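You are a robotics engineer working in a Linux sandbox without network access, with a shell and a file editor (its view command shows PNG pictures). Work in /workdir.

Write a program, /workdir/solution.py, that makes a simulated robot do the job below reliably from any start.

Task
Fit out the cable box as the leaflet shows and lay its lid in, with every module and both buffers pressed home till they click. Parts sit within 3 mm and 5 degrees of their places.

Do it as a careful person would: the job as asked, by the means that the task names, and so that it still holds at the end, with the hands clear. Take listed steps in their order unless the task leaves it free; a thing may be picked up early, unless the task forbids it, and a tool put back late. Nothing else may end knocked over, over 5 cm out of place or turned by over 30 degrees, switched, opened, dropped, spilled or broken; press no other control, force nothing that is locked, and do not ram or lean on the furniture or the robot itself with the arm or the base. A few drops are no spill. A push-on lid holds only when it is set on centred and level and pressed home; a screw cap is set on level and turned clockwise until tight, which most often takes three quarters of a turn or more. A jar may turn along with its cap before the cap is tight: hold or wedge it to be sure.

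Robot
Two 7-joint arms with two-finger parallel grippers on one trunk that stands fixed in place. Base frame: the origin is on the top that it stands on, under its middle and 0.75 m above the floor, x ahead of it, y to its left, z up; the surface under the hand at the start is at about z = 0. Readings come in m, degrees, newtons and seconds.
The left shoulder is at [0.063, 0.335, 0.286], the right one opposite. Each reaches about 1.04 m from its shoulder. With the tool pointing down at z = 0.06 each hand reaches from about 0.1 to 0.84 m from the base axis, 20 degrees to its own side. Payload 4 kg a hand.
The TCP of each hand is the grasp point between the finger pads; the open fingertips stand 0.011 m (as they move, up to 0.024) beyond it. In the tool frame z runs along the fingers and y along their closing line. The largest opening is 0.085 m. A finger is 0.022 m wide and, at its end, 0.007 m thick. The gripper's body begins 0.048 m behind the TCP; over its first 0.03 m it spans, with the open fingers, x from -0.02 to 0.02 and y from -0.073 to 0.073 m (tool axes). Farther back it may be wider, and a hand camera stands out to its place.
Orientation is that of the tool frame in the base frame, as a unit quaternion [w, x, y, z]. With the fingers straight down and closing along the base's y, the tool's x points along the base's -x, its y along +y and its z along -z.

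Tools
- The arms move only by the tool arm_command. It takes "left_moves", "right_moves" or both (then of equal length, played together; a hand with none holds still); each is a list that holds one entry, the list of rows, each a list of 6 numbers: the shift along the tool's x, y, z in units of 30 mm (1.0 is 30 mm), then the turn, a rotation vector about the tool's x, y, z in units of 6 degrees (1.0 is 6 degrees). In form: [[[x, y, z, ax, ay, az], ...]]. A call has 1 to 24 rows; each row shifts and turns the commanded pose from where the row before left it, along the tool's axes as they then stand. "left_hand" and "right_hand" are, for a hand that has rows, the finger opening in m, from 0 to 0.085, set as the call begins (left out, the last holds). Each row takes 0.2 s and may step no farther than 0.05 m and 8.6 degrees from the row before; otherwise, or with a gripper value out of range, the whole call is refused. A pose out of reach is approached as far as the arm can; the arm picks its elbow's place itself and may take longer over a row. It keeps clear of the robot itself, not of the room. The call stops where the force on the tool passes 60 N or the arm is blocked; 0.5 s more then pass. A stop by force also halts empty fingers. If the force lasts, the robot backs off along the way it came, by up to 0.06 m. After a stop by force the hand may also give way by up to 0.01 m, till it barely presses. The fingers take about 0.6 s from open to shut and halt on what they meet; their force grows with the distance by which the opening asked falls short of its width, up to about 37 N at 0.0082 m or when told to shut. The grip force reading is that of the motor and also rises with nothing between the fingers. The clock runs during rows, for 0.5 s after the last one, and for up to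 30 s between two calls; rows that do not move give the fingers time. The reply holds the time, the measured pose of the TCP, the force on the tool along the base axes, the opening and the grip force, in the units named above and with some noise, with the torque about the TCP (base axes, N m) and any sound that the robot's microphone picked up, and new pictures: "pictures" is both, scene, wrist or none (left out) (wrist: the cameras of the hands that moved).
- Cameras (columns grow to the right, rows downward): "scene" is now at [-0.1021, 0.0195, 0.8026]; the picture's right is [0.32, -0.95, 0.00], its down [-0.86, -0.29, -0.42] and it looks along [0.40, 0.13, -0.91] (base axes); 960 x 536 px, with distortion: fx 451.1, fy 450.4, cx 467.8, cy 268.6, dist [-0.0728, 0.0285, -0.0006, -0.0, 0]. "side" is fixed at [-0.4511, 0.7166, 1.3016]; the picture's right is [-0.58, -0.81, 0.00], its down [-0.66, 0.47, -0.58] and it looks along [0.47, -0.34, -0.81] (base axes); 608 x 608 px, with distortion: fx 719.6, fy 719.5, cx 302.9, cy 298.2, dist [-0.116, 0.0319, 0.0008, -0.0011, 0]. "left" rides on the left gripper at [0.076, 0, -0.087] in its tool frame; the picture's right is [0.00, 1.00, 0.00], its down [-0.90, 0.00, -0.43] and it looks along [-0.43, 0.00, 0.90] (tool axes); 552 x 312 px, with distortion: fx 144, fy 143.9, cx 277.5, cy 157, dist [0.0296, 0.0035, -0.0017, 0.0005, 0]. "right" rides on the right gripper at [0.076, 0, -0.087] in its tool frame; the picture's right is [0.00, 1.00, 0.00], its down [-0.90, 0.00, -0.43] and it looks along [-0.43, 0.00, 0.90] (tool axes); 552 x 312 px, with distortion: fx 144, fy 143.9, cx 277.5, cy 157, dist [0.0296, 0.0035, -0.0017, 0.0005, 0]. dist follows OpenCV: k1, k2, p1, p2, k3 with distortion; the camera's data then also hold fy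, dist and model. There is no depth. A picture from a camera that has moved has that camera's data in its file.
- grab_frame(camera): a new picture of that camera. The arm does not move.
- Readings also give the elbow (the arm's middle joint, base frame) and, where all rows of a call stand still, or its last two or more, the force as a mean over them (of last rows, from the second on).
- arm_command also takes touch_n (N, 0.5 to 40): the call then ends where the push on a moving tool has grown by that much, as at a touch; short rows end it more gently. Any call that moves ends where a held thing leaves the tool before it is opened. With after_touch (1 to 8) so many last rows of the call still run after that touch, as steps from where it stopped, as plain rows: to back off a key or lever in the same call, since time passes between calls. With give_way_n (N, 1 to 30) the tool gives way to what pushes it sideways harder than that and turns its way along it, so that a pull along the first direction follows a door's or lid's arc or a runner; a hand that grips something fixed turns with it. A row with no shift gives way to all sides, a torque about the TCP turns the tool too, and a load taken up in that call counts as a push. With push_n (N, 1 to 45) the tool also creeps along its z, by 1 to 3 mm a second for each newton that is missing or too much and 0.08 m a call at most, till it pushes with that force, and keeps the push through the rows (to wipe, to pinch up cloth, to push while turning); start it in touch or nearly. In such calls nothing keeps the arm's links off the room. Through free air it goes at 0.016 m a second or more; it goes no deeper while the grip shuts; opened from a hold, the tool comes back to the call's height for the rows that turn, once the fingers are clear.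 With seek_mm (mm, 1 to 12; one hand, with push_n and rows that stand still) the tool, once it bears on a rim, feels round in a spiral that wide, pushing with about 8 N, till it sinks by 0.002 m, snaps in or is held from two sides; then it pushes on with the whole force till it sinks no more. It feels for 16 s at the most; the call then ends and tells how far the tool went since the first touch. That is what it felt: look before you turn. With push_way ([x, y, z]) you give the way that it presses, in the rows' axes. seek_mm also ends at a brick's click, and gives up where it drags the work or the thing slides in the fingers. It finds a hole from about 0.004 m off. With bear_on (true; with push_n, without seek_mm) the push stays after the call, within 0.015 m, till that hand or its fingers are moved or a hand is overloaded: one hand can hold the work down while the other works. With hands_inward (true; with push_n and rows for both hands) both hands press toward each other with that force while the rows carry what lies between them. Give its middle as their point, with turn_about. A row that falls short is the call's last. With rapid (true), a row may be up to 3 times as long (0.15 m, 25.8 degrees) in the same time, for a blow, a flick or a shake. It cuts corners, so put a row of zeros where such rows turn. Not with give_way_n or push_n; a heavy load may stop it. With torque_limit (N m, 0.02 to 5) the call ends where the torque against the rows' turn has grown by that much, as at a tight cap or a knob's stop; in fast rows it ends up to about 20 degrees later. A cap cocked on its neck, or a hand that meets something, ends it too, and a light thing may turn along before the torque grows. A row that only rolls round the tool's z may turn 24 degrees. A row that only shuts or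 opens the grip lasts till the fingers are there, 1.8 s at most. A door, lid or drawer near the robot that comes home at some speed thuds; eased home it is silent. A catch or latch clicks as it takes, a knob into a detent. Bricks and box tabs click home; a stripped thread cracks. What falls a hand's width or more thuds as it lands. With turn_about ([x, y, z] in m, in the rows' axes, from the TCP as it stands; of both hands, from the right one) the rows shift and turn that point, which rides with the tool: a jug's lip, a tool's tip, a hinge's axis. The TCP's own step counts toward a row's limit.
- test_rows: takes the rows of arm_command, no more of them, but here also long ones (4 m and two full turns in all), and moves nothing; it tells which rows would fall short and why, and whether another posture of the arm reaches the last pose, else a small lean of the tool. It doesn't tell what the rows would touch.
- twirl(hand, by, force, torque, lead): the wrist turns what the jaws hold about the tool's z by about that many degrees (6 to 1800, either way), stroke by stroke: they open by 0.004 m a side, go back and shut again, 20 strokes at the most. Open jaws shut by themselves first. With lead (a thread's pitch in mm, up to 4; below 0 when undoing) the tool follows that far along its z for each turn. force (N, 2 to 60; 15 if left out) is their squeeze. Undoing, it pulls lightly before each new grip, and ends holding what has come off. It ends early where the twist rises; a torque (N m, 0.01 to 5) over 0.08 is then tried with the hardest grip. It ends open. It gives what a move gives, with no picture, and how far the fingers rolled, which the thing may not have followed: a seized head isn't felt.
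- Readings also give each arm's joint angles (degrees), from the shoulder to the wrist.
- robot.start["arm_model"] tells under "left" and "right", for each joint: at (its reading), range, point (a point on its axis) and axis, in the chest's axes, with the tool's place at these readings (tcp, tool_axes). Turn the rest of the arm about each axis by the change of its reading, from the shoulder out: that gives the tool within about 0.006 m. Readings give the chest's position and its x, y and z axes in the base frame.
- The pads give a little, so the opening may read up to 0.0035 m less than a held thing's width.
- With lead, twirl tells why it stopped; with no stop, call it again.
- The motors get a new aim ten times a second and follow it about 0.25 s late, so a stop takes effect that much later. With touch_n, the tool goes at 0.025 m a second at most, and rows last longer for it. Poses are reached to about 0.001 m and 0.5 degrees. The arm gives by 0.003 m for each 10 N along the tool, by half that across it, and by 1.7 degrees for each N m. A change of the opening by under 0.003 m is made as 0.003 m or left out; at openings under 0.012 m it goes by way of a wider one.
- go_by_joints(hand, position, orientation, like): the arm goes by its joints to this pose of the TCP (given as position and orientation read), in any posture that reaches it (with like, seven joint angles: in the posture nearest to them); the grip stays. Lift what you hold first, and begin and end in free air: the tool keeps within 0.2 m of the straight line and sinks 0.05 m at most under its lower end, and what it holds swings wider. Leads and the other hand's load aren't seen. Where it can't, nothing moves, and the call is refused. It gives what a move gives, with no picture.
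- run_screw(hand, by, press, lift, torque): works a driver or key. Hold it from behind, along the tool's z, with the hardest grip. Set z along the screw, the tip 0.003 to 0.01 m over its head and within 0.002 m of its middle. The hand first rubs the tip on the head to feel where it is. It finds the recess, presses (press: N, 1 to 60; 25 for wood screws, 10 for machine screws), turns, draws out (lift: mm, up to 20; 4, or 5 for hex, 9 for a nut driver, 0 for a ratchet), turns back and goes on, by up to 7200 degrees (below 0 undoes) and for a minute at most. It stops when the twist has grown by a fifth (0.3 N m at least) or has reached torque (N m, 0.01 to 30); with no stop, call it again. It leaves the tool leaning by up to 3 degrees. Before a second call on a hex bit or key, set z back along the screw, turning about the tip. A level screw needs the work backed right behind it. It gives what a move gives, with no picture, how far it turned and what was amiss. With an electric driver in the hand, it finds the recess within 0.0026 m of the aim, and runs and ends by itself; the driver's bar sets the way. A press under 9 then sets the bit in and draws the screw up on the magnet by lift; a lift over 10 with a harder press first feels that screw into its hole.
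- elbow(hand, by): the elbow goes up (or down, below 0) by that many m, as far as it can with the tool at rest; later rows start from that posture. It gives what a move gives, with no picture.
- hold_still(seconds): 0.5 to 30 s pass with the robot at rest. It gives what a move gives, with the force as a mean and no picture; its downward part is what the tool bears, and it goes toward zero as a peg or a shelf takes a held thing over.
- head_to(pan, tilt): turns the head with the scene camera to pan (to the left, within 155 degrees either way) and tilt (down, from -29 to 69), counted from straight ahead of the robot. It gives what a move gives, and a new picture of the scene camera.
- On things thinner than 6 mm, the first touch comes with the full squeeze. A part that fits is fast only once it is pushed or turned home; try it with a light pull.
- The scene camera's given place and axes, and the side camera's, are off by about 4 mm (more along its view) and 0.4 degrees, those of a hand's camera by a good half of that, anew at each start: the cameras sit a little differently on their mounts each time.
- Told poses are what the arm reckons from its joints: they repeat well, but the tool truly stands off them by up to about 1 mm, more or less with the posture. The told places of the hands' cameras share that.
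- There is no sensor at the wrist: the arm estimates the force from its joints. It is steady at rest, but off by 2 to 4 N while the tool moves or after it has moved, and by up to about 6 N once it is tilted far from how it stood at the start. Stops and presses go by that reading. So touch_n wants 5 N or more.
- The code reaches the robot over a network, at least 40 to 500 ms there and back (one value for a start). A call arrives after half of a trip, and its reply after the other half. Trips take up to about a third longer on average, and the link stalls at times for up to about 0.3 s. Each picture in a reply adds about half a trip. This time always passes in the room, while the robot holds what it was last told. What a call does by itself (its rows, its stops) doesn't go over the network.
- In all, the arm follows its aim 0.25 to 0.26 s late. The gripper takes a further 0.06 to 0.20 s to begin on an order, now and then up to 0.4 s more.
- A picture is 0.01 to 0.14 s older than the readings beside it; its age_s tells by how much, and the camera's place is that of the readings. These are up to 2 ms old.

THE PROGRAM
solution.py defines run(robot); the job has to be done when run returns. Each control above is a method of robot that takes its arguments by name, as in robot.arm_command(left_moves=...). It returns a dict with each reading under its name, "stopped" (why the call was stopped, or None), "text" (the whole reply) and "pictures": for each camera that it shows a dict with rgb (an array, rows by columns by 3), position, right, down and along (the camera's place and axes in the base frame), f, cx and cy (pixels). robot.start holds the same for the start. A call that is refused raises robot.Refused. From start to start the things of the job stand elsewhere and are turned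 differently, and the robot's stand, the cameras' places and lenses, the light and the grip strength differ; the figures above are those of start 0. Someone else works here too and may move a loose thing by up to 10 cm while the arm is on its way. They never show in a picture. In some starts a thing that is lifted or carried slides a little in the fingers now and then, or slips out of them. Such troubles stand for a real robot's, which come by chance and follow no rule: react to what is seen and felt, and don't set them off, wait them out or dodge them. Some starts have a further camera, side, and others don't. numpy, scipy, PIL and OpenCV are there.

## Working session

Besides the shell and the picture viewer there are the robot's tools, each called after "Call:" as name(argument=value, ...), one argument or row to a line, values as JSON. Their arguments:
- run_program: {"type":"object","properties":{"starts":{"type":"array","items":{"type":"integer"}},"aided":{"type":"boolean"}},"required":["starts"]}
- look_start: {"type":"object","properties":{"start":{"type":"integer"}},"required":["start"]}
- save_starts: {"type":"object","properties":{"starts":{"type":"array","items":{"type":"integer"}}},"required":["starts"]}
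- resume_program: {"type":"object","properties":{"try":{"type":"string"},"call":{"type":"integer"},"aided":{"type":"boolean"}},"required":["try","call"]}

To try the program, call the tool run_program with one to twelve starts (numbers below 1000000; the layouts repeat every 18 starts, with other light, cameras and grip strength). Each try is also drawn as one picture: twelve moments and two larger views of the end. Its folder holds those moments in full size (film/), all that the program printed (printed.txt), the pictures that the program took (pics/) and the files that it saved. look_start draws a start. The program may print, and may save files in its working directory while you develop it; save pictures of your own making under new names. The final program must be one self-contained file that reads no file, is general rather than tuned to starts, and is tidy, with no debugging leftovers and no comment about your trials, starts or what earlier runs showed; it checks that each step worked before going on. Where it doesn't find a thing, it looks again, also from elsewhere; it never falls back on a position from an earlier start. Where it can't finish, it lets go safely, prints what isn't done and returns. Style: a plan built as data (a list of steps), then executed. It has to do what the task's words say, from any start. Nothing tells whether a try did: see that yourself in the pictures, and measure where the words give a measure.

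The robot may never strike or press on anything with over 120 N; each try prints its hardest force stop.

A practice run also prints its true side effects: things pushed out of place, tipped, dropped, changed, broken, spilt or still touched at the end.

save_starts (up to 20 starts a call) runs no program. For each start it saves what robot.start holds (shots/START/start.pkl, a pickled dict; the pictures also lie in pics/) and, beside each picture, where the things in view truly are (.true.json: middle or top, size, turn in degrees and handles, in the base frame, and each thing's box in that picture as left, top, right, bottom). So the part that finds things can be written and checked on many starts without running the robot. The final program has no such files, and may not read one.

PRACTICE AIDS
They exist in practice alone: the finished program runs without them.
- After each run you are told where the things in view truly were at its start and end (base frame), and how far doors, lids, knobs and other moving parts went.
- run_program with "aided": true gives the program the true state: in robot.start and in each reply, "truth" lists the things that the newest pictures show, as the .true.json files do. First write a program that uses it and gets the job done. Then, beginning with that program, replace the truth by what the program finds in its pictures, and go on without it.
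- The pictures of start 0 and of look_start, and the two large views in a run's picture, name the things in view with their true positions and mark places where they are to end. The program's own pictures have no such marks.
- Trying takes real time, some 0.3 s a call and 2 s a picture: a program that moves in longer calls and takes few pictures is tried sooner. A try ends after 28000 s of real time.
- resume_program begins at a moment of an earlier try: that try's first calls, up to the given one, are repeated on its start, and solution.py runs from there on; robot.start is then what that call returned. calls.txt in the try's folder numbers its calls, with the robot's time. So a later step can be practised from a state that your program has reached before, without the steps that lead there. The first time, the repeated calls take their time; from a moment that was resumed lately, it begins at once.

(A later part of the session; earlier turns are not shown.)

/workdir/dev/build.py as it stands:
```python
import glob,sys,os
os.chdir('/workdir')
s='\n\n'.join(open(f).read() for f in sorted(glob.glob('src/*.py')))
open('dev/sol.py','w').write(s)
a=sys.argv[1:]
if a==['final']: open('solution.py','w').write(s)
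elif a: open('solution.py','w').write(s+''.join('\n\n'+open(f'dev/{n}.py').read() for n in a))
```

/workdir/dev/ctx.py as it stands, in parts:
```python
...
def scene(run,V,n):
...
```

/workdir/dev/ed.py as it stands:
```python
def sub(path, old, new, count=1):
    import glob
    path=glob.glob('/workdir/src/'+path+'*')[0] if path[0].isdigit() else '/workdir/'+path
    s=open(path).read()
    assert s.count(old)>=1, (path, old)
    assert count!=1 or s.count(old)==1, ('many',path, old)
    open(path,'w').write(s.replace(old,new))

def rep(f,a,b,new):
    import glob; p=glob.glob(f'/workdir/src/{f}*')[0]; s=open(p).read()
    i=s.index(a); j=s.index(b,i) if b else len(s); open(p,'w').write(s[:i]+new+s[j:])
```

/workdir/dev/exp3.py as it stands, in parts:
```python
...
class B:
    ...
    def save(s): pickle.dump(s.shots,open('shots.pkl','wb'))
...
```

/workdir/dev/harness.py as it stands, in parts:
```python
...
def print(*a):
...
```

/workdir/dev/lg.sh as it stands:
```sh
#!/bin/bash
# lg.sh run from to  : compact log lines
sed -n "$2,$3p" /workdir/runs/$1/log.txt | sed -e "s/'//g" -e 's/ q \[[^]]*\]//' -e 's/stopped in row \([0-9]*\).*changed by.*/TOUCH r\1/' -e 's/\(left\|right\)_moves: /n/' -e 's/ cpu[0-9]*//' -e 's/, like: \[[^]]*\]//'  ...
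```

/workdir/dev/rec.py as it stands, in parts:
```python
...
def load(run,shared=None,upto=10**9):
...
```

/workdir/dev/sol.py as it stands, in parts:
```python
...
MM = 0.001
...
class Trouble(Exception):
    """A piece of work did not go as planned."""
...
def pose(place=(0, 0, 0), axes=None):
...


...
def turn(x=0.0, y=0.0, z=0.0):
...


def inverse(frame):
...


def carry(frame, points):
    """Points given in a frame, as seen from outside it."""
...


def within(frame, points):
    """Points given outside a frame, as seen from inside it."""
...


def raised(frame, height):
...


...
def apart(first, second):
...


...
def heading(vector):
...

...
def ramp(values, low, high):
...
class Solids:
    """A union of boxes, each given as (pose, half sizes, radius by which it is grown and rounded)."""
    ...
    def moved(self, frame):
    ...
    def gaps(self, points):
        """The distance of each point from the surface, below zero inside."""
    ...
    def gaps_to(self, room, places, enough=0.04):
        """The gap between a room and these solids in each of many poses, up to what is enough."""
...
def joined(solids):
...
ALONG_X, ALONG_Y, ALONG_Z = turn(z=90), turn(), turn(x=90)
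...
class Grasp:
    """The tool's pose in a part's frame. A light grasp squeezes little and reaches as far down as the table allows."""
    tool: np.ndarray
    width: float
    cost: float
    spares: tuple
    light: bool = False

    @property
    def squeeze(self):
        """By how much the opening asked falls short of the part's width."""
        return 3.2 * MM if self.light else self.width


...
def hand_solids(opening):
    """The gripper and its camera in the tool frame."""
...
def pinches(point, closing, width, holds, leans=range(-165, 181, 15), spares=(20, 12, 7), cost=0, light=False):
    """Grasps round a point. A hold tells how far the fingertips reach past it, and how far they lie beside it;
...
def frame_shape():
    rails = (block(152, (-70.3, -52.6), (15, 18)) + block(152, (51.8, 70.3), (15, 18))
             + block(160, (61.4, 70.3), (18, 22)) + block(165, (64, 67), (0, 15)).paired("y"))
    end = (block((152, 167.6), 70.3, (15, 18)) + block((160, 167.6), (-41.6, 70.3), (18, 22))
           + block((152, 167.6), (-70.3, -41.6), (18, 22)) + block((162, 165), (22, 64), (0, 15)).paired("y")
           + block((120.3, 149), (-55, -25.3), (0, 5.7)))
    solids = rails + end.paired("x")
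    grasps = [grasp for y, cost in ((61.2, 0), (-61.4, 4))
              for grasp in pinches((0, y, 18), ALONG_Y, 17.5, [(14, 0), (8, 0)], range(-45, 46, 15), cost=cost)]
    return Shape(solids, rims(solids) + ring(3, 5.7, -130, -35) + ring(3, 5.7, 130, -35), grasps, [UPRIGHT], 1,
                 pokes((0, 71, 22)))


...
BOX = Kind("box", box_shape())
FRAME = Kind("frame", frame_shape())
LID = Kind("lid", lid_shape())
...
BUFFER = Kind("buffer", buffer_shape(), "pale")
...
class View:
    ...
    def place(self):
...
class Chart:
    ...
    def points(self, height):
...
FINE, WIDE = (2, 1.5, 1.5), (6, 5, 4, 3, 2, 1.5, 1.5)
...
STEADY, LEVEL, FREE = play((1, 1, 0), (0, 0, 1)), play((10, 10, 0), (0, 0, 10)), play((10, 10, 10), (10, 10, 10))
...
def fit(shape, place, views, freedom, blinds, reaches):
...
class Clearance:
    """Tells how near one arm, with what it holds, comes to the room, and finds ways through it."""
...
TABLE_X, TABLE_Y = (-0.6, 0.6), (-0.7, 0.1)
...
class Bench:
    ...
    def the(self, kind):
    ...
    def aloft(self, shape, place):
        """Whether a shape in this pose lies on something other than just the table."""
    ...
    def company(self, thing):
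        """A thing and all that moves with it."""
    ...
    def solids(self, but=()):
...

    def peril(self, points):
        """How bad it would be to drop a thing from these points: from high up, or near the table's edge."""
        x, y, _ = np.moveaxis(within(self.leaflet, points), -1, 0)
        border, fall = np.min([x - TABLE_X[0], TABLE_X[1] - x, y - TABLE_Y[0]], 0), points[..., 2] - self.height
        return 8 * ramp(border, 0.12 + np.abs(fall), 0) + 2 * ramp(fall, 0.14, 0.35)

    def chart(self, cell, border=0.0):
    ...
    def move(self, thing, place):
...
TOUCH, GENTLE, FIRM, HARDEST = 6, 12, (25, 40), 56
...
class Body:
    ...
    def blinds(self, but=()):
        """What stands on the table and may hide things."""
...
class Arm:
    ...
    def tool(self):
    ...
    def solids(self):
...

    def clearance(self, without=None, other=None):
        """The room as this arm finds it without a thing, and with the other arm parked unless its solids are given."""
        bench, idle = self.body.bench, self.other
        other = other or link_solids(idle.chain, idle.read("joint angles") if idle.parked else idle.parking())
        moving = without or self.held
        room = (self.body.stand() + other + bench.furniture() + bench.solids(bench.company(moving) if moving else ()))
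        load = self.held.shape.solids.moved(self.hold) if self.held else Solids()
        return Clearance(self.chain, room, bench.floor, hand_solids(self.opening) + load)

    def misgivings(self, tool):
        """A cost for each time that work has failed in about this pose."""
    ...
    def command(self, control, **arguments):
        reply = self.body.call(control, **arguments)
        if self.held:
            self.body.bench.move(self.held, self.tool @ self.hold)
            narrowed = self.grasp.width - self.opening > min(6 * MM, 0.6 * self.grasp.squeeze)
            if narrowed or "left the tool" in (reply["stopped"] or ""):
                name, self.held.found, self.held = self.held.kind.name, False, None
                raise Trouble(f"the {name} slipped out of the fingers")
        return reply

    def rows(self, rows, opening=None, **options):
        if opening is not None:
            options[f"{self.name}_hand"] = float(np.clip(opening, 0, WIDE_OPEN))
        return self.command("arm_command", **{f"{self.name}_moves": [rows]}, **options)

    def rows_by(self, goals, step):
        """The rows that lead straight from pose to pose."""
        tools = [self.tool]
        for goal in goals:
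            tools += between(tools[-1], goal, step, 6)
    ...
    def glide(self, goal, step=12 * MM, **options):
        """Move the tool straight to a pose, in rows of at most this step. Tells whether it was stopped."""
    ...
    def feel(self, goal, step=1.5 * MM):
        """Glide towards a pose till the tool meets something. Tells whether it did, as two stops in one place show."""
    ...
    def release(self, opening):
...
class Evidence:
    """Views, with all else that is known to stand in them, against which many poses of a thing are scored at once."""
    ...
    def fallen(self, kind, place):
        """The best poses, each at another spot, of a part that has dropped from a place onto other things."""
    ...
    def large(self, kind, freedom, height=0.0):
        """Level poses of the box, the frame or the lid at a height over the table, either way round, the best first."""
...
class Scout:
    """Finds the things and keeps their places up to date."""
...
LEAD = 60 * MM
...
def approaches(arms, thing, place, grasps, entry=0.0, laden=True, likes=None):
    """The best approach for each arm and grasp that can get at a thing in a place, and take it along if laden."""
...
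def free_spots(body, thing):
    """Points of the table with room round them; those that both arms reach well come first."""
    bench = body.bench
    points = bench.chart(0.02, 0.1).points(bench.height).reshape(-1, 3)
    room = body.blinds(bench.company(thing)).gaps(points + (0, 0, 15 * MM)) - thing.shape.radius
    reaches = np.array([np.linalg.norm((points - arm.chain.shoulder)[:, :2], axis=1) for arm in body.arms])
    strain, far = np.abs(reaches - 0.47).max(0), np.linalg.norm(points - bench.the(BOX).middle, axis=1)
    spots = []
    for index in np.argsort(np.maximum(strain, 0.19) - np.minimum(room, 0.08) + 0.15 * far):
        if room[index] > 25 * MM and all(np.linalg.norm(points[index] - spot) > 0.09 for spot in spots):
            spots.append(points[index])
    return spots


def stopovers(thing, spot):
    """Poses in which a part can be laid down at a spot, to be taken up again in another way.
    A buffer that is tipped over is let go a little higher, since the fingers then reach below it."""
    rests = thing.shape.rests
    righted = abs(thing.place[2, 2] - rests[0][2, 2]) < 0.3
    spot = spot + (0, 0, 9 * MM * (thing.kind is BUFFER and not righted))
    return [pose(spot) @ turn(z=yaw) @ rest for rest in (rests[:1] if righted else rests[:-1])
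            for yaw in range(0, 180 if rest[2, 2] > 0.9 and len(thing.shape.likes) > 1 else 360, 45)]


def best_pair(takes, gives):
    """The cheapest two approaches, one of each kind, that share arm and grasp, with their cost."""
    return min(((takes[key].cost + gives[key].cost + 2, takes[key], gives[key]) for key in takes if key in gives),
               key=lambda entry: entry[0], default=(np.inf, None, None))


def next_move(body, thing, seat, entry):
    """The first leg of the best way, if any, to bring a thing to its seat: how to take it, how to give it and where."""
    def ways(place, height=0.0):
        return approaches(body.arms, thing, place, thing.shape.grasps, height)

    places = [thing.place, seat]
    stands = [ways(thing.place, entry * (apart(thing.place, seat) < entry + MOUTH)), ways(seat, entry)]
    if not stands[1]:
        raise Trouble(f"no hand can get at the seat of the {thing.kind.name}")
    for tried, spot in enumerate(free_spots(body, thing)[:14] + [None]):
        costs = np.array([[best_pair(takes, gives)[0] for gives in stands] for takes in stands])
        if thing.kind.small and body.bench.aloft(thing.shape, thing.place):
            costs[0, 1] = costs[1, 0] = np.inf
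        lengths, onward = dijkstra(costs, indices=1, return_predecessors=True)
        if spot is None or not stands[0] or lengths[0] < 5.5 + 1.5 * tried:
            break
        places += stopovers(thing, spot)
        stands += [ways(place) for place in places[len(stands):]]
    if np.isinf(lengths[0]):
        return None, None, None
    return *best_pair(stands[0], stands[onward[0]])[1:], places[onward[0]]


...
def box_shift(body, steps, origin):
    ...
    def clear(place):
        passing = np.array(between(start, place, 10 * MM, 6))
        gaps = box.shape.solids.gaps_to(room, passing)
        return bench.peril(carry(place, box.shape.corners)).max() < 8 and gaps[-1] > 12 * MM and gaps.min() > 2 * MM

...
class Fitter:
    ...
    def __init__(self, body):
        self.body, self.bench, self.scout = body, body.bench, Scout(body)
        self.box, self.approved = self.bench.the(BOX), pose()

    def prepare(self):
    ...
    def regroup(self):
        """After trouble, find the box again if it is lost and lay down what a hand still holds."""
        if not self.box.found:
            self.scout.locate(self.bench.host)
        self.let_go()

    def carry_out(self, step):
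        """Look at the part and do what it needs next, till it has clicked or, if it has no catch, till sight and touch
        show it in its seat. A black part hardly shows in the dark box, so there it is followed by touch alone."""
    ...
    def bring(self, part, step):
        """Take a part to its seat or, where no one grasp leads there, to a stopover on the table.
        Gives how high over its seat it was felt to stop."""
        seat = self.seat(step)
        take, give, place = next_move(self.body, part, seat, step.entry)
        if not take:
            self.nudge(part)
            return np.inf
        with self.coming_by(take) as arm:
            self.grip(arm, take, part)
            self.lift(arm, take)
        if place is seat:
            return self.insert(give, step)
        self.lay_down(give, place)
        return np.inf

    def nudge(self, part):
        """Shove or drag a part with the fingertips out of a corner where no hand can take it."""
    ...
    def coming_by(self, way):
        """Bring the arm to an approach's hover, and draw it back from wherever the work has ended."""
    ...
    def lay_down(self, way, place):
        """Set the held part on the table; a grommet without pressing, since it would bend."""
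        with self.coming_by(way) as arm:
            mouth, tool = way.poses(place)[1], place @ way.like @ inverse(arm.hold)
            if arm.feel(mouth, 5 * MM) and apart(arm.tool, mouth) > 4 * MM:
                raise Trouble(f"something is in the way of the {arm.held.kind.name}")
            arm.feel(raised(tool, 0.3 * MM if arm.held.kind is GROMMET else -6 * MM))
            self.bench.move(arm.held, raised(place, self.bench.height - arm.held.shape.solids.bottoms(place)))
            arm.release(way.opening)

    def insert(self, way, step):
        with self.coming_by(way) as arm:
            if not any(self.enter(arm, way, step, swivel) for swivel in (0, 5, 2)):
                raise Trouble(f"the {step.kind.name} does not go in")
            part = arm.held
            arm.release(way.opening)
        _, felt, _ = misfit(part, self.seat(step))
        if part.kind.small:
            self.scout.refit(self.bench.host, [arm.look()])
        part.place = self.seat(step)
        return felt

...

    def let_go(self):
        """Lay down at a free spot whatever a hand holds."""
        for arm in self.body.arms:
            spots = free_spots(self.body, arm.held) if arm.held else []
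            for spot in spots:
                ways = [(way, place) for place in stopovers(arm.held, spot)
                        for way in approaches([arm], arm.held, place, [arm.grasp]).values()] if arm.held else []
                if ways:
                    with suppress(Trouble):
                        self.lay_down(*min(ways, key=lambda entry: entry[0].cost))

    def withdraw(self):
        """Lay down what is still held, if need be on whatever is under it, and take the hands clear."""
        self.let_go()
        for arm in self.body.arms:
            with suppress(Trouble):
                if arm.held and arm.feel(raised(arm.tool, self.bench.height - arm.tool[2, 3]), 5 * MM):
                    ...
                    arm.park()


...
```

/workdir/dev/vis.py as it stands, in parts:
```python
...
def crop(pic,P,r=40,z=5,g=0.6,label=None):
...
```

```bash
cd /workdir && dev/lg.sh 044_start116 576 585 200; dev/lg.sh 044_start116 636 668 200; dev/lg.sh 044_start116 856 866 200;  dev/lg.sh 044_start116 921 930 200; head -12 dev/show.py; sed -n '903,910p' runs/044_start116/log.txt | grep view
```

```text
c373 t828 arm {n1} (147.3 -48.4 101.1 -248.5 0.0) F [-0.1, -0.3, -2.1] w31.9
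c374 t832 arm {n13, touch_n: 6} (146.9 -48.5 41.4 -249.0 0.0) F [-1.8, 0.8, -0.2] w31.9
c375 t833 arm {n3, touch_n: 6} (148.6 -48.5 34.7 -248.5 0.0) F [-1.2, 1.1, 0.7] w31.9
c376 t834 arm {n1, left_hand: 0.0} (148.6 -48.6 34.8 -248.5 0.0) F [-1.2, 1.1, 0.7] w11.9
c377 t835 arm {n2, touch_n: 12} (147.5 -48.2 41.4 -248.5 0.0) F [-1.0, 1.5, -0.9] w11.9
c378 t836 arm {n3, touch_n: 12} (147.2 -48.4 53.3 -248.5 0.0) F [-1.5, 2.2, -1.9] w11.9
c379 t837 arm {n4} (148.3 -48.8 100.7 -248.9 0.0) F [-0.9, 0.8, -0.6] w11.9
c380 t840 go_ {hand: left} (259.7 2.1 145.7 -194.9 0.3) F [-1.3, -0.2, -0.8] w0.0  stopped (left hand): the held thing left the tool; the commanded pose is now the measured one
PRINT While trying to slide a grommet into the left notch: the grommet slipped out of the fingers.
c381 t842 go_ {hand: left} (235.4 15.7 119.7 -209.9 0.2) F [-0.9, 0.0, -1.0] w0.0


c413 t937 arm {n1, pictures: wrist} (254.9 -18.4 100.4 -26.6 42.9) F [-0.6, 0.5, 1.0] w24.1 v100
c414 t938 arm {n1} (253.9 -18.1 99.3 -27.5 43.1) F [0.2, 0.0, 0.7] w24.1
c415 t941 arm {n12, touch_n: 6} (256.5 -18.4 39.4 -26.8 42.9) F [0.8, -1.6, 0.1] w24.1
c416 t942 arm {n3, touch_n: 6} (253.4 -17.8 33.4 -26.9 43.4) F [-0.7, -0.5, 0.2] w24.1
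c417 t944 arm {n1, right_hand: 0.0} (253.2 -20.3 34.2 -26.7 43.2) F [-1.5, -5.6, 3.6] w12.8
c418 t944 arm {n2, touch_n: 12} (254.2 -17.9 39.3 -27.1 43.0) F [-1.5, -3.6, -0.1] w12.8
c419 t946 arm {n3, touch_n: 12} (255.3 -16.7 51.1 -27.2 43.2) F [0.3, -0.3, -1.8] w12.8
c420 t947 arm {n5} (254.1 -18.0 100.0 -27.2 43.2) F [-1.0, 0.7, -1.4] w12.5
c421 t956 go_ {hand: right} (275.7 -127.1 148.0 -194.1 1.2) F [-1.1, 0.0, 0.1] w12.5
c422 t962 go_ {hand: right} (234.2 80.6 98.6 -90.2 30.1) F [0.0, 1.2, 0.5] w12.5
c424 t965 arm {n12, touch_n: 6} (235.6 81.3 49.2 -89.9 30.1) F [-0.5, 0.2, 2.4] w12.5  TOUCH r12
c425 t966 arm {n3, touch_n: 6} (234.8 81.5 49.7 -89.9 30.1) F [-1.2, -0.2, 2.7] w12.5  TOUCH r3
c426 t967 arm {n3, touch_n: 6} (234.9 80.9 50.0 -89.9 30.3) F [-0.1, -0.1, 2.9] w11.9  TOUCH r3
c427 t969 arm {n5} (234.0 81.3 96.7 -89.9 29.4) F [-0.9, 0.3, 0.2] w11.9
PRINT While trying to slide a grommet into the left notch: something is in the way of the grommet.
c go_by_joints {hand: right} REFUSED the robot refused go_by_joints: it found no way there; nothing moved
c go_by_joints {hand: right} REFUSED the robot refused go_by_joints: it found no way there; nothing moved
c go_by_joints {hand: right} REFUSED the robot refused go_by_joints: it found no way there; nothing moved
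c428 t972 go_ {hand: right} (282.7 69.3 99.1 -80.2 27.6) F [-0.1, 0.5, 0.5] w11.9
c429 t974 go_ {hand: right} (321.5 48.4 102.2 -67.2 25.8) F [0.1, -0.1, -0.1] w11.9
c430 t978 go_ {hand: right} (362.1 -5.8 107.4 -36.4 20.8) F [-0.5, 0.2, -0.6] w11.9
c431 t984 go_ {hand: right} (304.7 -66.8 125.4 20.6 0.2) F [-0.1, 1.0, -0.7] w11.9
c432 t986 go_ {hand: right} (169.5 -44.9 132.5 0.2 30.1) F [-1.0, -0.5, -1.4] w11.9
c433 t987 go_ {hand: right} (170.3 -44.5 92.3 0.2 30.0) F [-0.6, 0.7, -0.8] w11.9
c435 t991 arm {n13, touch_n: 6} (144.9 -46.3 50.8 -0.2 30.0) F [-1.5, -0.1, 1.1] w11.9  TOUCH r13
c436 t992 arm {n3, touch_n: 6} (145.2 -45.4 50.6 -0.2 29.9) F [-0.4, 0.7, 1.4] w11.9  TOUCH r2
c437 t993 arm {n3, touch_n: 6} (145.2 -45.8 50.5 -0.1 29.8) F [0.2, 0.2, -1.2] w11.9  TOUCH r3
c438 t994 arm {n5} (170.2 -45.4 91.4 0.1 30.1) F [0.1, -0.4, -1.9] w11.9
c439 t996 go_ {hand: right} (176.6 57.4 92.5 0.3 30.1) F [-0.5, -1.0, -1.4] w11.9


c569 t1383 arm {n1} (265.3 -191.6 101.7 0.7 6.9) F [-0.6, -0.6, -0.3] w38.9
c570 t1387 arm {n13, touch_n: 6} (265.0 -191.4 41.9 0.7 6.9) F [0.3, 0.4, -1.8] w38.9
c571 t1388 arm {n3, touch_n: 6} (264.8 -191.4 35.2 1.1 6.8) F [-0.6, 1.2, -2.0] w38.9
c572 t1389 arm {n1, left_hand: 0.026} (264.8 -191.4 35.2 1.1 6.9) F [-0.8, 1.2, -1.8] w29.6
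c573 t1390 arm {n2, touch_n: 12} (264.4 -191.5 41.8 0.7 6.9) F [-0.6, 1.2, -2.4] w29.6
c574 t1391 arm {n3, touch_n: 12} (265.0 -191.3 53.3 0.6 7.0) F [1.0, 0.1, -3.0] w29.6
c575 t1393 arm {n5} (267.3 -191.6 101.9 0.6 7.0) F [0.1, 1.9, -1.9] w29.6
c576 t1399 go_ {hand: left} (424.5 159.7 120.5 -217.5 21.4) F [-1.4, 0.0, -0.1] w29.6
c577 t1400 go_ {hand: left} (372.1 230.6 83.6 -220.5 34.1) F [-0.9, 1.0, -0.6] w26.7  stopped (left hand): the held thing left the tool; the commanded pose is now the measured one
PRINT While trying to slide a grommet into the left notch: the grommet slipped out of the fingers.
c578 t1402 go_ {hand: left} (362.7 236.4 124.3 -210.2 20.0) F [2.0, -0.3, -0.9] w26.7


note grommet (361.4 199.3 25.3 49.3 68.7) sup 0.83 shown 67 score 0.00 ok
c613 t1526 arm {n1} (384.7 213.3 108.1 -207.9 37.6) F [0.5, 0.0, -0.1] w38.9
c614 t1529 arm {n13, touch_n: 6} (384.4 212.1 48.0 -208.4 37.8) F [1.5, 0.6, -0.4] w38.9
c615 t1530 arm {n3, touch_n: 6} (384.6 212.2 41.2 -207.8 37.6) F [0.2, 0.2, 0.4] w38.9
c616 t1531 arm {n1, left_hand: 0.026} (385.3 212.0 42.2 -207.8 37.6) F [0.6, 0.7, 2.4] w27.3
c617 t1532 arm {n1, left_hand: 0.039} (385.1 212.1 41.0 -207.8 37.6) F [-0.5, 0.7, -0.3] w39.1
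c618 t1533 arm {n2} (384.8 212.2 48.1 -207.8 37.6) F [-0.9, 0.7, -0.4] w39.1
c619 t1535 arm {n5} (385.3 212.4 109.0 -207.9 37.5) F [0.6, -0.3, 1.7] w39.1
PRINT While trying to slide a grommet into the left notch: the fingers did not close on the grommet as they should.
c620 t1537 go_ {hand: left} (358.0 217.0 82.9 -210.1 19.9) F [0.9, 0.3, -1.3] w39.1

# show.py run kindname v1,v2.. [r z] [overlay 0/1] ; several groups separated by '/'
from rec import *
import sys
ims=[]
for g in ' '.join(sys.argv[2:]).split('/'):
    a=g.split(); ns=[int(x) for x in a[2].split(',')]; V=load(a[0],upto=max(ns)+1); r,z=(int(a[3]),int(a[4])) if len(a)>3 else (25,6)
    name,_,k=a[1].partition(':'); name=name.replace('_',' ')
    for n in ns:
        v=V[n]; ts=[p for kk,p,f in v.meta['things'] if kk==name]
        if name=='all': ims.append(draw(v,[(KINDS[kk].shape,p) for kk,p,f in v.meta['things']] if len(a)>5 else [],z)); continue
        p=ts[int(k or 0)] if name[0].isalpha() else pose(np.array(eval(name))/1000)
        sh=KINDS[name].shape if name[0].isalpha() else None
   view 153 right
   view 154 right
```

```bash
cd /workdir/dev && tail -8 show.py; sed -n '621,630p' ../runs/044_start116/log.txt | grep view; OMP_NUM_THREADS=1 python show.py 4 044_start116 "(361,199,12)" 151,152,153,154 28 5 / 044_start116 "(256,3,15)" 96,97,98,99 28 5 2>&1 | tail -3
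```

```text
    name,_,k=a[1].partition(':'); name=name.replace('_',' ')
    for n in ns:
        v=V[n]; ts=[p for kk,p,f in v.meta['things'] if kk==name]
        if name=='all': ims.append(draw(v,[(KINDS[kk].shape,p) for kk,p,f in v.meta['things']] if len(a)>5 else [],z)); continue
        p=ts[int(k or 0)] if name[0].isalpha() else pose(np.array(eval(name))/1000)
        sh=KINDS[name].shape if name[0].isalpha() else None
        ims.append(draw(v,[(sh,p)] if len(a)>5 else [],z,carry(p,sh.middle) if sh else p[:3,3],r))
vis.sheet(ims,int(sys.argv[1]),'a.png')
   view 98 right
   view 99 right
```

View /workdir/dev/a.png

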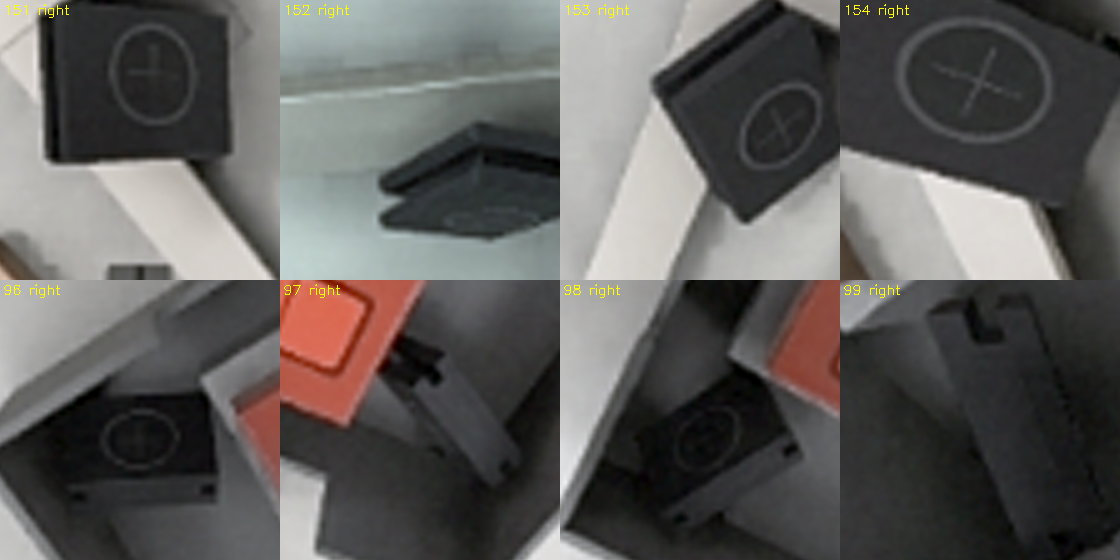

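```bash
cd /workdir && python - <<'E'
import glob,re,collections
for f in sorted(glob.glob('runs/0*/log.txt')):
    r=f.split('/')[1]
    if r[:3] not in('022','024','025','034','037','040','044'): continue
    out='';held=False
    for l in open(f):
        if l.startswith(' move '):
            out+=' '+l.split()[1][:2]+('' if 'SEAT' in l else "'")
        if l.startswith('PRINT') and 'slipped' in l: out+='X'
        if l.startswith(' hold'):
            v=[float(x) for x in re.findall(r'-?\d+\.?\d*',l)[:3]]
            if abs(v[2])>2.2 and not out.endswith(')'): out+='(%d)'%round(v[2])
    if 'X' in out or '(' in out: print(r[:3],r[9:],out)
E
```

```text
022 26  sw so so' so chX ch da gr gr' grX gr frX fr bu' bu(6) bu' bu liX li li li
022 28  swX sw so(4) so chX ch da(5) gr gr fr bu'X bu bu'X bu li
024 45  sw so so ch(3) ch da gr gr fr(4)
024 53  sw(6) so soX so' so ch da gr gr(3) fr bu' bu' bu' bu bu' bu li
024 60  sw so(4) so ch da gr gr fr bu(6) bu' bu li
025 58  sw so(3) so ch da gr grX gr'X gr'X gr' gr'X
025 63  sw so(4) so ch da gr gr fr bu' bu bu' bu' bu li
034 73  sw so soX so so(2) ch da' da grX gr'X gr' gr gr frX fr(4) bu' bu bu' bu bu' bu' bu li
034 74  sw so so ch da gr gr fr bu' bu bu' bu bu' bu(6) li
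034 75  sw so so ch da gr gr fr(6) bu bu bu' bu' bu li
034 77  sw sw so so ch da grX gr' gr' gr' gr' gr' gr'
034 78  sw(4) so so ch daX da' da grX gr' gr gr fr bu' bu bu' bu li
037 86  sw sw so so ch da gr gr fr(4) bu bu' bu(5) li
037 89  sw so so ch da gr gr fr(4) bu' bu' bu' bu bu' bu' bu' bu' bu' bu li
037 92  sw so so ch da gr gr gr fr(6)
037 94  sw so so(4) ch da gr grX
037 95  sw so soX so' so(6) ch da grX gr'X gr' gr'X gr' gr' gr gr frX fr(9) bu' buX
037 96  sw so so ch da gr gr fr bu(6) bu' bu li
040 102  sw sw so so' soX so(3) ch da gr gr(4) fr bu' bu bu li
040 103  sw sw(4) so(3) so ch' ch da gr gr fr bu' bu bu' bu liX liX li
040 114  swX sw' sw so so(5) ch da gr gr fr(4) bu bu' bu li
040 115  sw so so ch da gr gr fr bu' bu'X bu' buX bu' bu bu' bu li
040 98  sw so so' so ch da gr gr' gr fr bu' bu bu' bu(13) li
044 116  swX sw so so' so chX ch' ch(3) da(6) grX gr' gr'X gr' gr' gr'
044 121  sw sw soX so so ch' ch daX da' da' da(3) grX gr' gr grX gr' gr' gr' gr' gr' gr fr bu' bu bu' bu li
044 126  sw so(5) so ch da gr' grX gr gr frX frX
044 131  swX sw so so ch da grX gr' gr' gr(2) gr fr bu' bu bu' bu li
044 133  sw so so ch da gr gr fr bu' bu' buX bu' bu' bu' bu' bu bu' bu li
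044 145  sw soX so so ch da' da gr grX gr' gr fr bu' bu bu' bu li
```

```bash
cd /workdir/dev && OMP_NUM_THREADS=1 python show.py 2 044_start126 all 195,196,197,198 25 1 2>&1 | tail -3; python - <<'E'
from PIL import Image
a=Image.open('/workdir/dev/a.png'); b=Image.open('/workdir/runs/044_start126/film/05_1038s.png'); c=Image.open('/workdir/runs/044_start126/film/08_1801s.png')
print(a.size,b.size)
W=b.size[0]; s=W/320
box=tuple(int(v*s) for v in (110,40,230,140))
o=Image.new('RGB',(a.size[0],a.size[1]+460)); o.paste(a,(0,0)); o.paste(b.crop(box).resize((552,460),Image.LANCZOS),(0,a.size[1])); o.paste(c.crop(box).resize((552,460),Image.LANCZOS),(552,a.size[1])); o.save('/workdir/dev/b.png')
E
```

```text
(1104, 624) (640, 400)
```

View /workdir/dev/b.png

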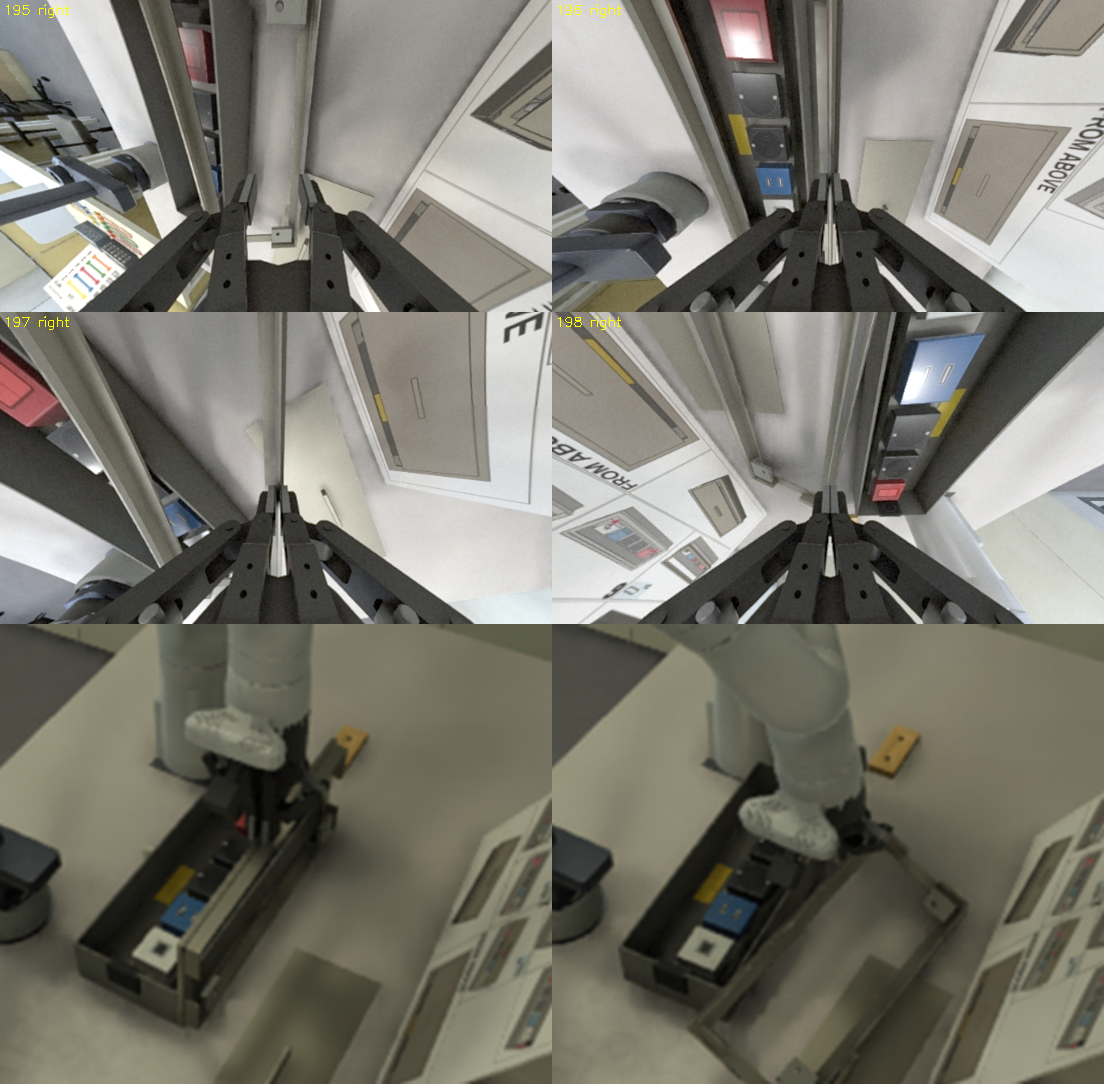

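```bash
cd /workdir/dev && python - <<'E'
from ed import sub, rep
sub('25','''    """The tool's pose in a part's frame. A light grasp squeezes little and reaches as far down as the table allows."""
''','''    """The tool's pose in a part's frame. A light grasp squeezes little and reaches as far down as the table allows.
    In one that has gone askew, the part has turned in the fingers by an unknown angle."""
''')
sub('25','''    light: bool = False

''','''    light: bool = False
    askew: bool = False

''')
sub('25','''    grasps = [grasp for y, cost in ((61.2, 0), (-61.4, 4))
              for grasp in pinches((0, y, 18), ALONG_Y, 17.5, [(14, 0), (8, 0)], range(-45, 46, 15), cost=cost)]
''','''    holds = [(16.7, 0), (14, 0), (8, 0)]
    grasps = [grasp for y, cost in ((61.2, 0), (-61.4, 4))
              for grasp in pinches((0, y, 18), ALONG_Y, 17.5, holds, range(-45, 46, 15), cost=cost)]
''')
rep('55','''        if self.held:
            self.body.bench.move(self.held''','''    def rows(self''','''        if self.held:
            self.mind_hold(gone="left the tool" in (reply["stopped"] or ""))
        return reply

    def mind_hold(self, gone):
        """Keep track of the held thing. If the fingers have closed farther, it has slipped out or turned in them."""
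        thing, grasp = self.held, self.grasp
        self.body.bench.move(thing, self.tool @ self.hold)
        narrowed = grasp.width - self.opening > min(5 * MM, 0.6 * grasp.squeeze)
        if gone or (narrowed and (grasp.light or self.opening < 2 * MM)):
            thing.found, self.held = False, None
            raise Trouble(f"the {thing.kind.name} slipped out of the fingers")
        if narrowed and not grasp.askew:
            self.grasp = replace(grasp, askew=True)
            raise Trouble(f"the {thing.kind.name} has turned in the fingers")

''')
sub('55','''        load = self.held.shape.solids.moved(self.hold) if self.held else Solids()
        return Clearance(self.chain, room, bench.floor, hand_solids(self.opening) + load)
''','''        return Clearance(self.chain, room, bench.floor, hand_solids(self.opening) + self.load())
''')
sub('55','''    def clearance(self, without''','''    def load(self):
        """What the hand holds, in the tool frame, wherever it may have swung."""
        if not self.held:
            return Solids()
        pinch = pose(self.grasp.tool[:3, 3])
        return joined(self.held.shape.solids.moved(self.hold @ pinch @ turn(x=swing) @ inverse(pinch))
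                      for swing in (range(-90, 91, 45) if self.grasp.askew else [0]))

    def clearance(self, without''')
sub('70','''    room = body.blinds(bench.company(thing)).gaps(points + (0, 0, 15 * MM)) - thing.shape.radius
''','''    room = body.blinds(bench.company(thing)).gaps(points + (0, 0, 15 * MM)) - min(thing.shape.radius, 0.08)
''')
rep('70','def stopovers(','def best_pair','''def stopovers(body, thing, spot):
    """Poses in which a part can be laid down at a spot, to be taken up again in another way.
    A buffer that is tipped over is let go a little higher, since the fingers then reach below it."""
    shape, room = thing.shape, body.blinds([thing])
    righted = abs(thing.place[2, 2] - shape.rests[0][2, 2]) < 0.3 or len(shape.rests) == 1
    spot = spot + (0, 0, 9 * MM * (thing.kind is BUFFER and not righted))
    places = [pose(spot) @ turn(z=yaw) @ rest for rest in (shape.rests[:1] if righted else shape.rests[:-1])
              for yaw in range(0, 180 if rest[2, 2] > 0.9 and len(shape.likes) > 1 else 360, 45)]
    return [place for place in places if thing.kind.small or (
        shape.solids.gaps_to(room, place) > 20 * MM and body.bench.bears(carry(place, shape.corners)))]


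def arching(way, place):
    """An approach with the frame, changed so that it comes down in an arc round the far rail's place."""
    side = np.sign(way.grasp.tool[1, 3])
    span = place[:3, 1] * side * 0.13
    stroke = [pose(span * (np.cos(angle) - 1) + (0, 0, 0.13 * np.sin(angle))) @ way.stroke[-1]
              for angle in np.radians((90, 60, 30, 0))]
    stroke = np.array([raised(stroke[0], LEAD)] + stroke)
    postures, costs = way.arm.clearance().postures(stroke[None])
    return replace(way, stroke=stroke, posture=postures[0], cost=way.cost + costs[0])


''')
sub('70','places += stopovers(thing, spot)','places += stopovers(body, thing, spot)')
sub('70','''return bench.peril(carry(place, box.shape.corners)).max() < 8 and gaps''','''return bench.bears(carry(place, box.shape.corners)) and gaps''')
sub('52','''    def peril(self, points):
        """How bad it would be to drop a thing from these points: from high up, or near the table's edge."""
        x, y, _ = np.moveaxis(within(self.leaflet, points), -1, 0)
        border, fall = np.min([x - TABLE_X[0], TABLE_X[1] - x, y - TABLE_Y[0]], 0), points[..., 2] - self.height
        return 8 * ramp(border, 0.12 + np.abs(fall), 0) + 2 * ramp(fall, 0.14, 0.35)
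''','''    def border(self, points):
        """How far inside the table's open edges these points lie."""
        x, y, _ = np.moveaxis(within(self.leaflet, points), -1, 0)
        return np.min([x - TABLE_X[0], TABLE_X[1] - x, y - TABLE_Y[0]], 0)

    def bears(self, points):
        return self.border(points).min() > 0

    def peril(self, points):
        """How bad it would be to drop a thing from these points: from high up, or near the table's edge."""
        fall = points[..., 2] - self.height
        return 8 * ramp(self.border(points), 0.12 + np.abs(fall), 0) + 2 * ramp(fall, 0.14, 0.35)
''')
sub('75','''            if arm.feel(mouth, 5 * MM) and apart(arm.tool, mouth) > 4 * MM:
''','''            if arm.feel(mouth, 5 * MM) and arm.tool[2, 3] > mouth[2, 3] + 20 * MM:
''')
sub('75','''    def insert(self, way, step):''','''    def ease_down(self, way, place):
        """Lower the frame, which may hang from its rail, along an arc; if it comes to stand, tip it over flat."""
        with self.coming_by(way) as arm:
            for stop in way.stroke[1:]:
                if arm.feel(stop, 4 * MM):
                    break
            self.bench.move(arm.held, place)
            arm.release(way.opening)
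            arm.glide(raised(way.stroke[-1], arm.tool[2, 3] - way.stroke[-1, 2, 3]), 4 * MM, touch_n=GENTLE)

    def insert(self, way, step):''')
rep('75','''    def let_go(self):''','''    def withdraw''','''    def let_go(self, arm):
        """Lay down at a free spot whatever a hand holds."""
        part = arm.held
        hanging = part and part.kind is FRAME and arm.grasp.askew
        if hanging:
            arm.glide(raised(arm.tool, self.bench.height + 0.23 - arm.tool[2, 3]), 5 * MM, touch_n=GENTLE)
        for spot in free_spots(self.body, part) if part else ():
            ways = [(arching(way, place) if hanging else way, place) for place in stopovers(self.body, part, spot)
                    for way in approaches([arm], part, place, [arm.grasp]).values()]
            ways = [(way, place) for way, place in ways if np.isfinite(way.cost) and not arm.misgivings(way.stroke[-1])]
            if ways:
                put = self.ease_down if hanging else self.lay_down
                put(*min(ways, key=lambda entry: entry[0].cost))
                return
        if part:
            raise Trouble(f"there is no place to lay the {part.kind.name} down")

''')
sub('75','''        self.let_go()
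        for arm in self.body.arms:
            with suppress(Trouble):
''','''        for arm in sorted(self.body.arms, key=lambda arm: not arm.held):
            with suppress(Trouble):
                self.let_go(arm)
            with suppress(Trouble):
''')
sub('75','''        self.let_go()

    def carry_out''','''        for arm in self.body.arms:
            self.let_go(arm)

    def carry_out''')
E
cat resume.py; cat x_drop.py; cat ctx.py
```

```text
def _resumed(self):
    b = self.bench; run_, k = open('/workdir/dev/resume.txt').read().split()
    things, mounts, b.height, b.leaflet, _N[0] = _pickle.load(open(f'/workdir/runs/{run_}/state{k}.pkl', 'rb'))
    b.mounts.update(mounts)
    for t, (p, f, g) in zip(b.things, things): t.place, t.found, t.fitted = p, f, g
del PLAN[:int(open('/workdir/dev/resume.txt').read().split()[1])]
Fitter.prepare = _resumed
Fitter.make_room = lambda self, steps: None
_plan_drop = {}
_carry2 = Fitter.carry_out
def _carry_drop(self, step):
    rng = np.random.default_rng(abs(int(self.body.robot.start["pictures"]["scene"]["position"][0] * 1e4)) * 11 + _FULL.index(step))
    _plan_drop.clear()
    if rng.random() < 0.42: _plan_drop.update(share=min(1.0, rng.uniform(0, 1.15)))
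    _carry2(self, step)
Fitter.carry_out = _carry_drop
def _follow_drop(self, goal):
    care = {"peril": self.body.bench.peril, "strays": 2} if self.held else {}
    route = self.clearance(other=self.other.solids()).route(self.read("joint angles"), goal, **care)
    left = _plan_drop.pop("share") * np.abs(np.diff(route, axis=0)).max(1).sum() if self.held and self.held.kind is not BOX and _plan_drop else np.inf
    for start, end in zip(route, route[1:]):
        size = np.abs(end - start).max()
        if left <= size + 1e-6:
            self.hop(start, start + (end - start) * left / size)
            part, self.held = self.held, None
            self.spread(self.opening + 0.004); self.spread(0); part.found = False; _N[2] -= 1
            say(" DROP", part.kind.name, P(part.place))
            raise Trouble("dropped on purpose")
        left -= size
        self.hop(start, end)
Arm.follow = _follow_drop
_note2 = Scout.note
def _noted2(self, thing, guess, good=True):
    if not thing.found or not good or guess.play is FREE:
        m = carry(guess.place, thing.shape.middle)
        say(" est", (m * 1e3).round().tolist(), "truth", [(np.round(np.array(t["centre"]) * 1e3).tolist(), t["yaw"], t["tilt"]) for t in getattr(self.body, "truth", []) if thing.kind.name in t["name"] and "holder" not in t["name"] and "leaflet" not in t["name"] and (thing.kind is not LID or "buffer" not in t["name"])])
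    return _note2(self, thing, guess, good)
Scout.note = _noted2
def print(*a):
    say("PRINT", *a); _N[2] += a[0].startswith("While")
    if (not a[0].startswith(("Done", "Not done")) or "the lid" in a[0]) and "purpose" not in a[0]: _b.print(a[0].split(": ")[-1] if a[0].startswith("While") else a[0])
from rec import *
import fake
cv2.setNumThreads(1)
def scene(run,V,n):
    m=V[n].meta; b=Bench(THINGS); b.height=m['height']; b.leaflet=m['leaflet']; b.mounts=V[n].mounts
    for t,(k,p,f) in zip(b.things,m['things']):
        t.fitted=f
        if p is not None: t.place,t.found=p,True
    return Body(fake.Fake(int(run.split('start')[1])%18),b)
```

```bash
cd /workdir/dev && python - <<'E'
from ed import sub, rep
rep('75','''    def let_go(self, arm):''','''    def withdraw''','''    def let_go(self, arm):
        """Lay down at a free spot what a hand holds."""
        part = arm.held
        hanging = part.kind is FRAME and arm.grasp.askew
        if hanging:
            arm.feel(raised(arm.tool, max(self.bench.height + 0.23 - arm.tool[2, 3], 0)), 5 * MM)
        for spot in free_spots(self.body, part):
            ways = [(arching(way, place) if hanging else way, place) for place in stopovers(self.body, part, spot)
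                    for way in approaches([arm], part, place, [arm.grasp]).values()]
            if any(np.isfinite(way.cost) for way, _ in ways):
                put_down = self.ease_down if hanging else self.lay_down
                return put_down(*min(ways, key=lambda entry: entry[0].cost))
        raise Trouble(f"there is no place to lay the {part.kind.name} down")

''')
sub('75','''            with suppress(Trouble):
                self.let_go(arm)
''','''            with suppress(Trouble):
                if arm.held:
                    self.let_go(arm)
''')
sub('75','''        for arm in self.body.arms:
            self.let_go(arm)
''','''        for arm in self.body.arms:
            if arm.held:
                self.let_go(arm)
''')
sub('70','''    """Points of the table with room round them; those that both arms reach well come first."""
''','''    """Points of the table with room round them. Those that both arms reach well come first, those near a failure last."""
''')
sub('70','''    spots = []
    for index in np.argsort(np.maximum(strain, 0.19) - np.minimum(room, 0.08) + 0.15 * far):
''','''    failed = sum(np.linalg.norm(points - failure[:3, 3], axis=1) < 0.08 for arm in body.arms for failure in arm.failures)
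    spots = []
    for index in np.argsort(np.maximum(strain, 0.19) - np.minimum(room, 0.08) + 0.15 * far + failed):
''')
sub('75','''        if not take:
            self.nudge(part)
''','''        perched = part.kind.small and self.bench.aloft(part.shape, part.place)
        self.nudging = not take or (perched and take.arm.misgivings(take.stroke[-1]) > 0 and not self.nudging)
        if self.nudging:
            self.nudge(part)
''')
sub('75','''        """Take a part to its seat or, where no one grasp leads there, to a stopover on the table.
        Gives how high over its seat it was felt to stop."""
''','''        """Take a part to its seat or, where no one grasp leads there, to a stopover on the table. Nudge it first
        where there is no grasp, or where it lies on something and the best grasp has failed before.
        Gives how high over its seat it was felt to stop."""
''')
sub('75','''        self.box, self.approved = self.bench.the(BOX), pose()
''','''        self.box, self.approved, self.nudging = self.bench.the(BOX), pose(), False
''')
E
python build.py; awk 'length>120 {print FILENAME": "FNR": "$0}' ../src/*.py
for r in 680,709 738,793 1057,1086 1101,1156 1185,1241; do sed -n ${r}p ../runs/044_start126/log.txt | grep view | awk '{print $2}' | sed -n '1p;$p' | tr '\n' ' '; echo; done
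cat > t_126.py <<'E'
from ctx import *
import time,sys
run='044_start126'; V=load(run,upto=260)
def P(T): return "(%.1f %.1f %.1f | %.1f %.1f)" % (*T[:3, 3] * 1000, heading(T[:, 1]) - 90, np.degrees(np.arccos(np.clip(abs(T[2, 2]), -1, 1))))
for a,b_ in eval(sys.argv[1]):
    vs=V[a:b_+1]
    for v in vs: v.mounts=defaultdict(pose,v.mounts)
    body=scene(run,V,b_); b=body.bench; sc=Scout(body); box,fr,lid=b.the(BOX),b.the(FRAME),b.the(LID)
    print('views',a,b_)
    for th in (box,lid):
        g=fit(th.shape,th.place,vs,LEVEL,body.blinds([th]),WIDE); print(' refit',th.kind.name,P(g.place),'%.2f %.0f'%(g.support,g.shown))
        g=Evidence(body,vs,th).large(th.kind,LEVEL)[0]; print(' large',th.kind.name,P(g.place),'%.2f'%g.support)
        if g.support>.5: b.move(th,g.place)
    ev=Evidence(body,vs,fr)
    for nm,fre in (('L',LEVEL),('F',FREE)):
        t=time.time(); print(' ',nm,[(P(g.place),round(float(g.support),2),round(float(g.score),2)) for g in ev.large(FRAME,fre)],'%.0fs'%(time.time()-t))
    t=time.time(); print('  fallen',[(P(g.place),round(float(g.support),2),round(float(g.score),2)) for g in ev.fallen(FRAME,pose((.196 if a<150 else .276,.122,.12))@turn(z=-90))],'%.0fs'%(time.time()-t))
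E
```

```text
../src/70_grasps.py: 70:     """Points of the table with room round them. Those that both arms reach well come first, those near a failure last."""
../src/70_grasps.py: 76:     failed = sum(np.linalg.norm(points - failure[:3, 3], axis=1) < 0.08 for arm in body.arms for failure in arm.failures)
88 96 
105 121 
196 204 
209 225 
234 250 
```

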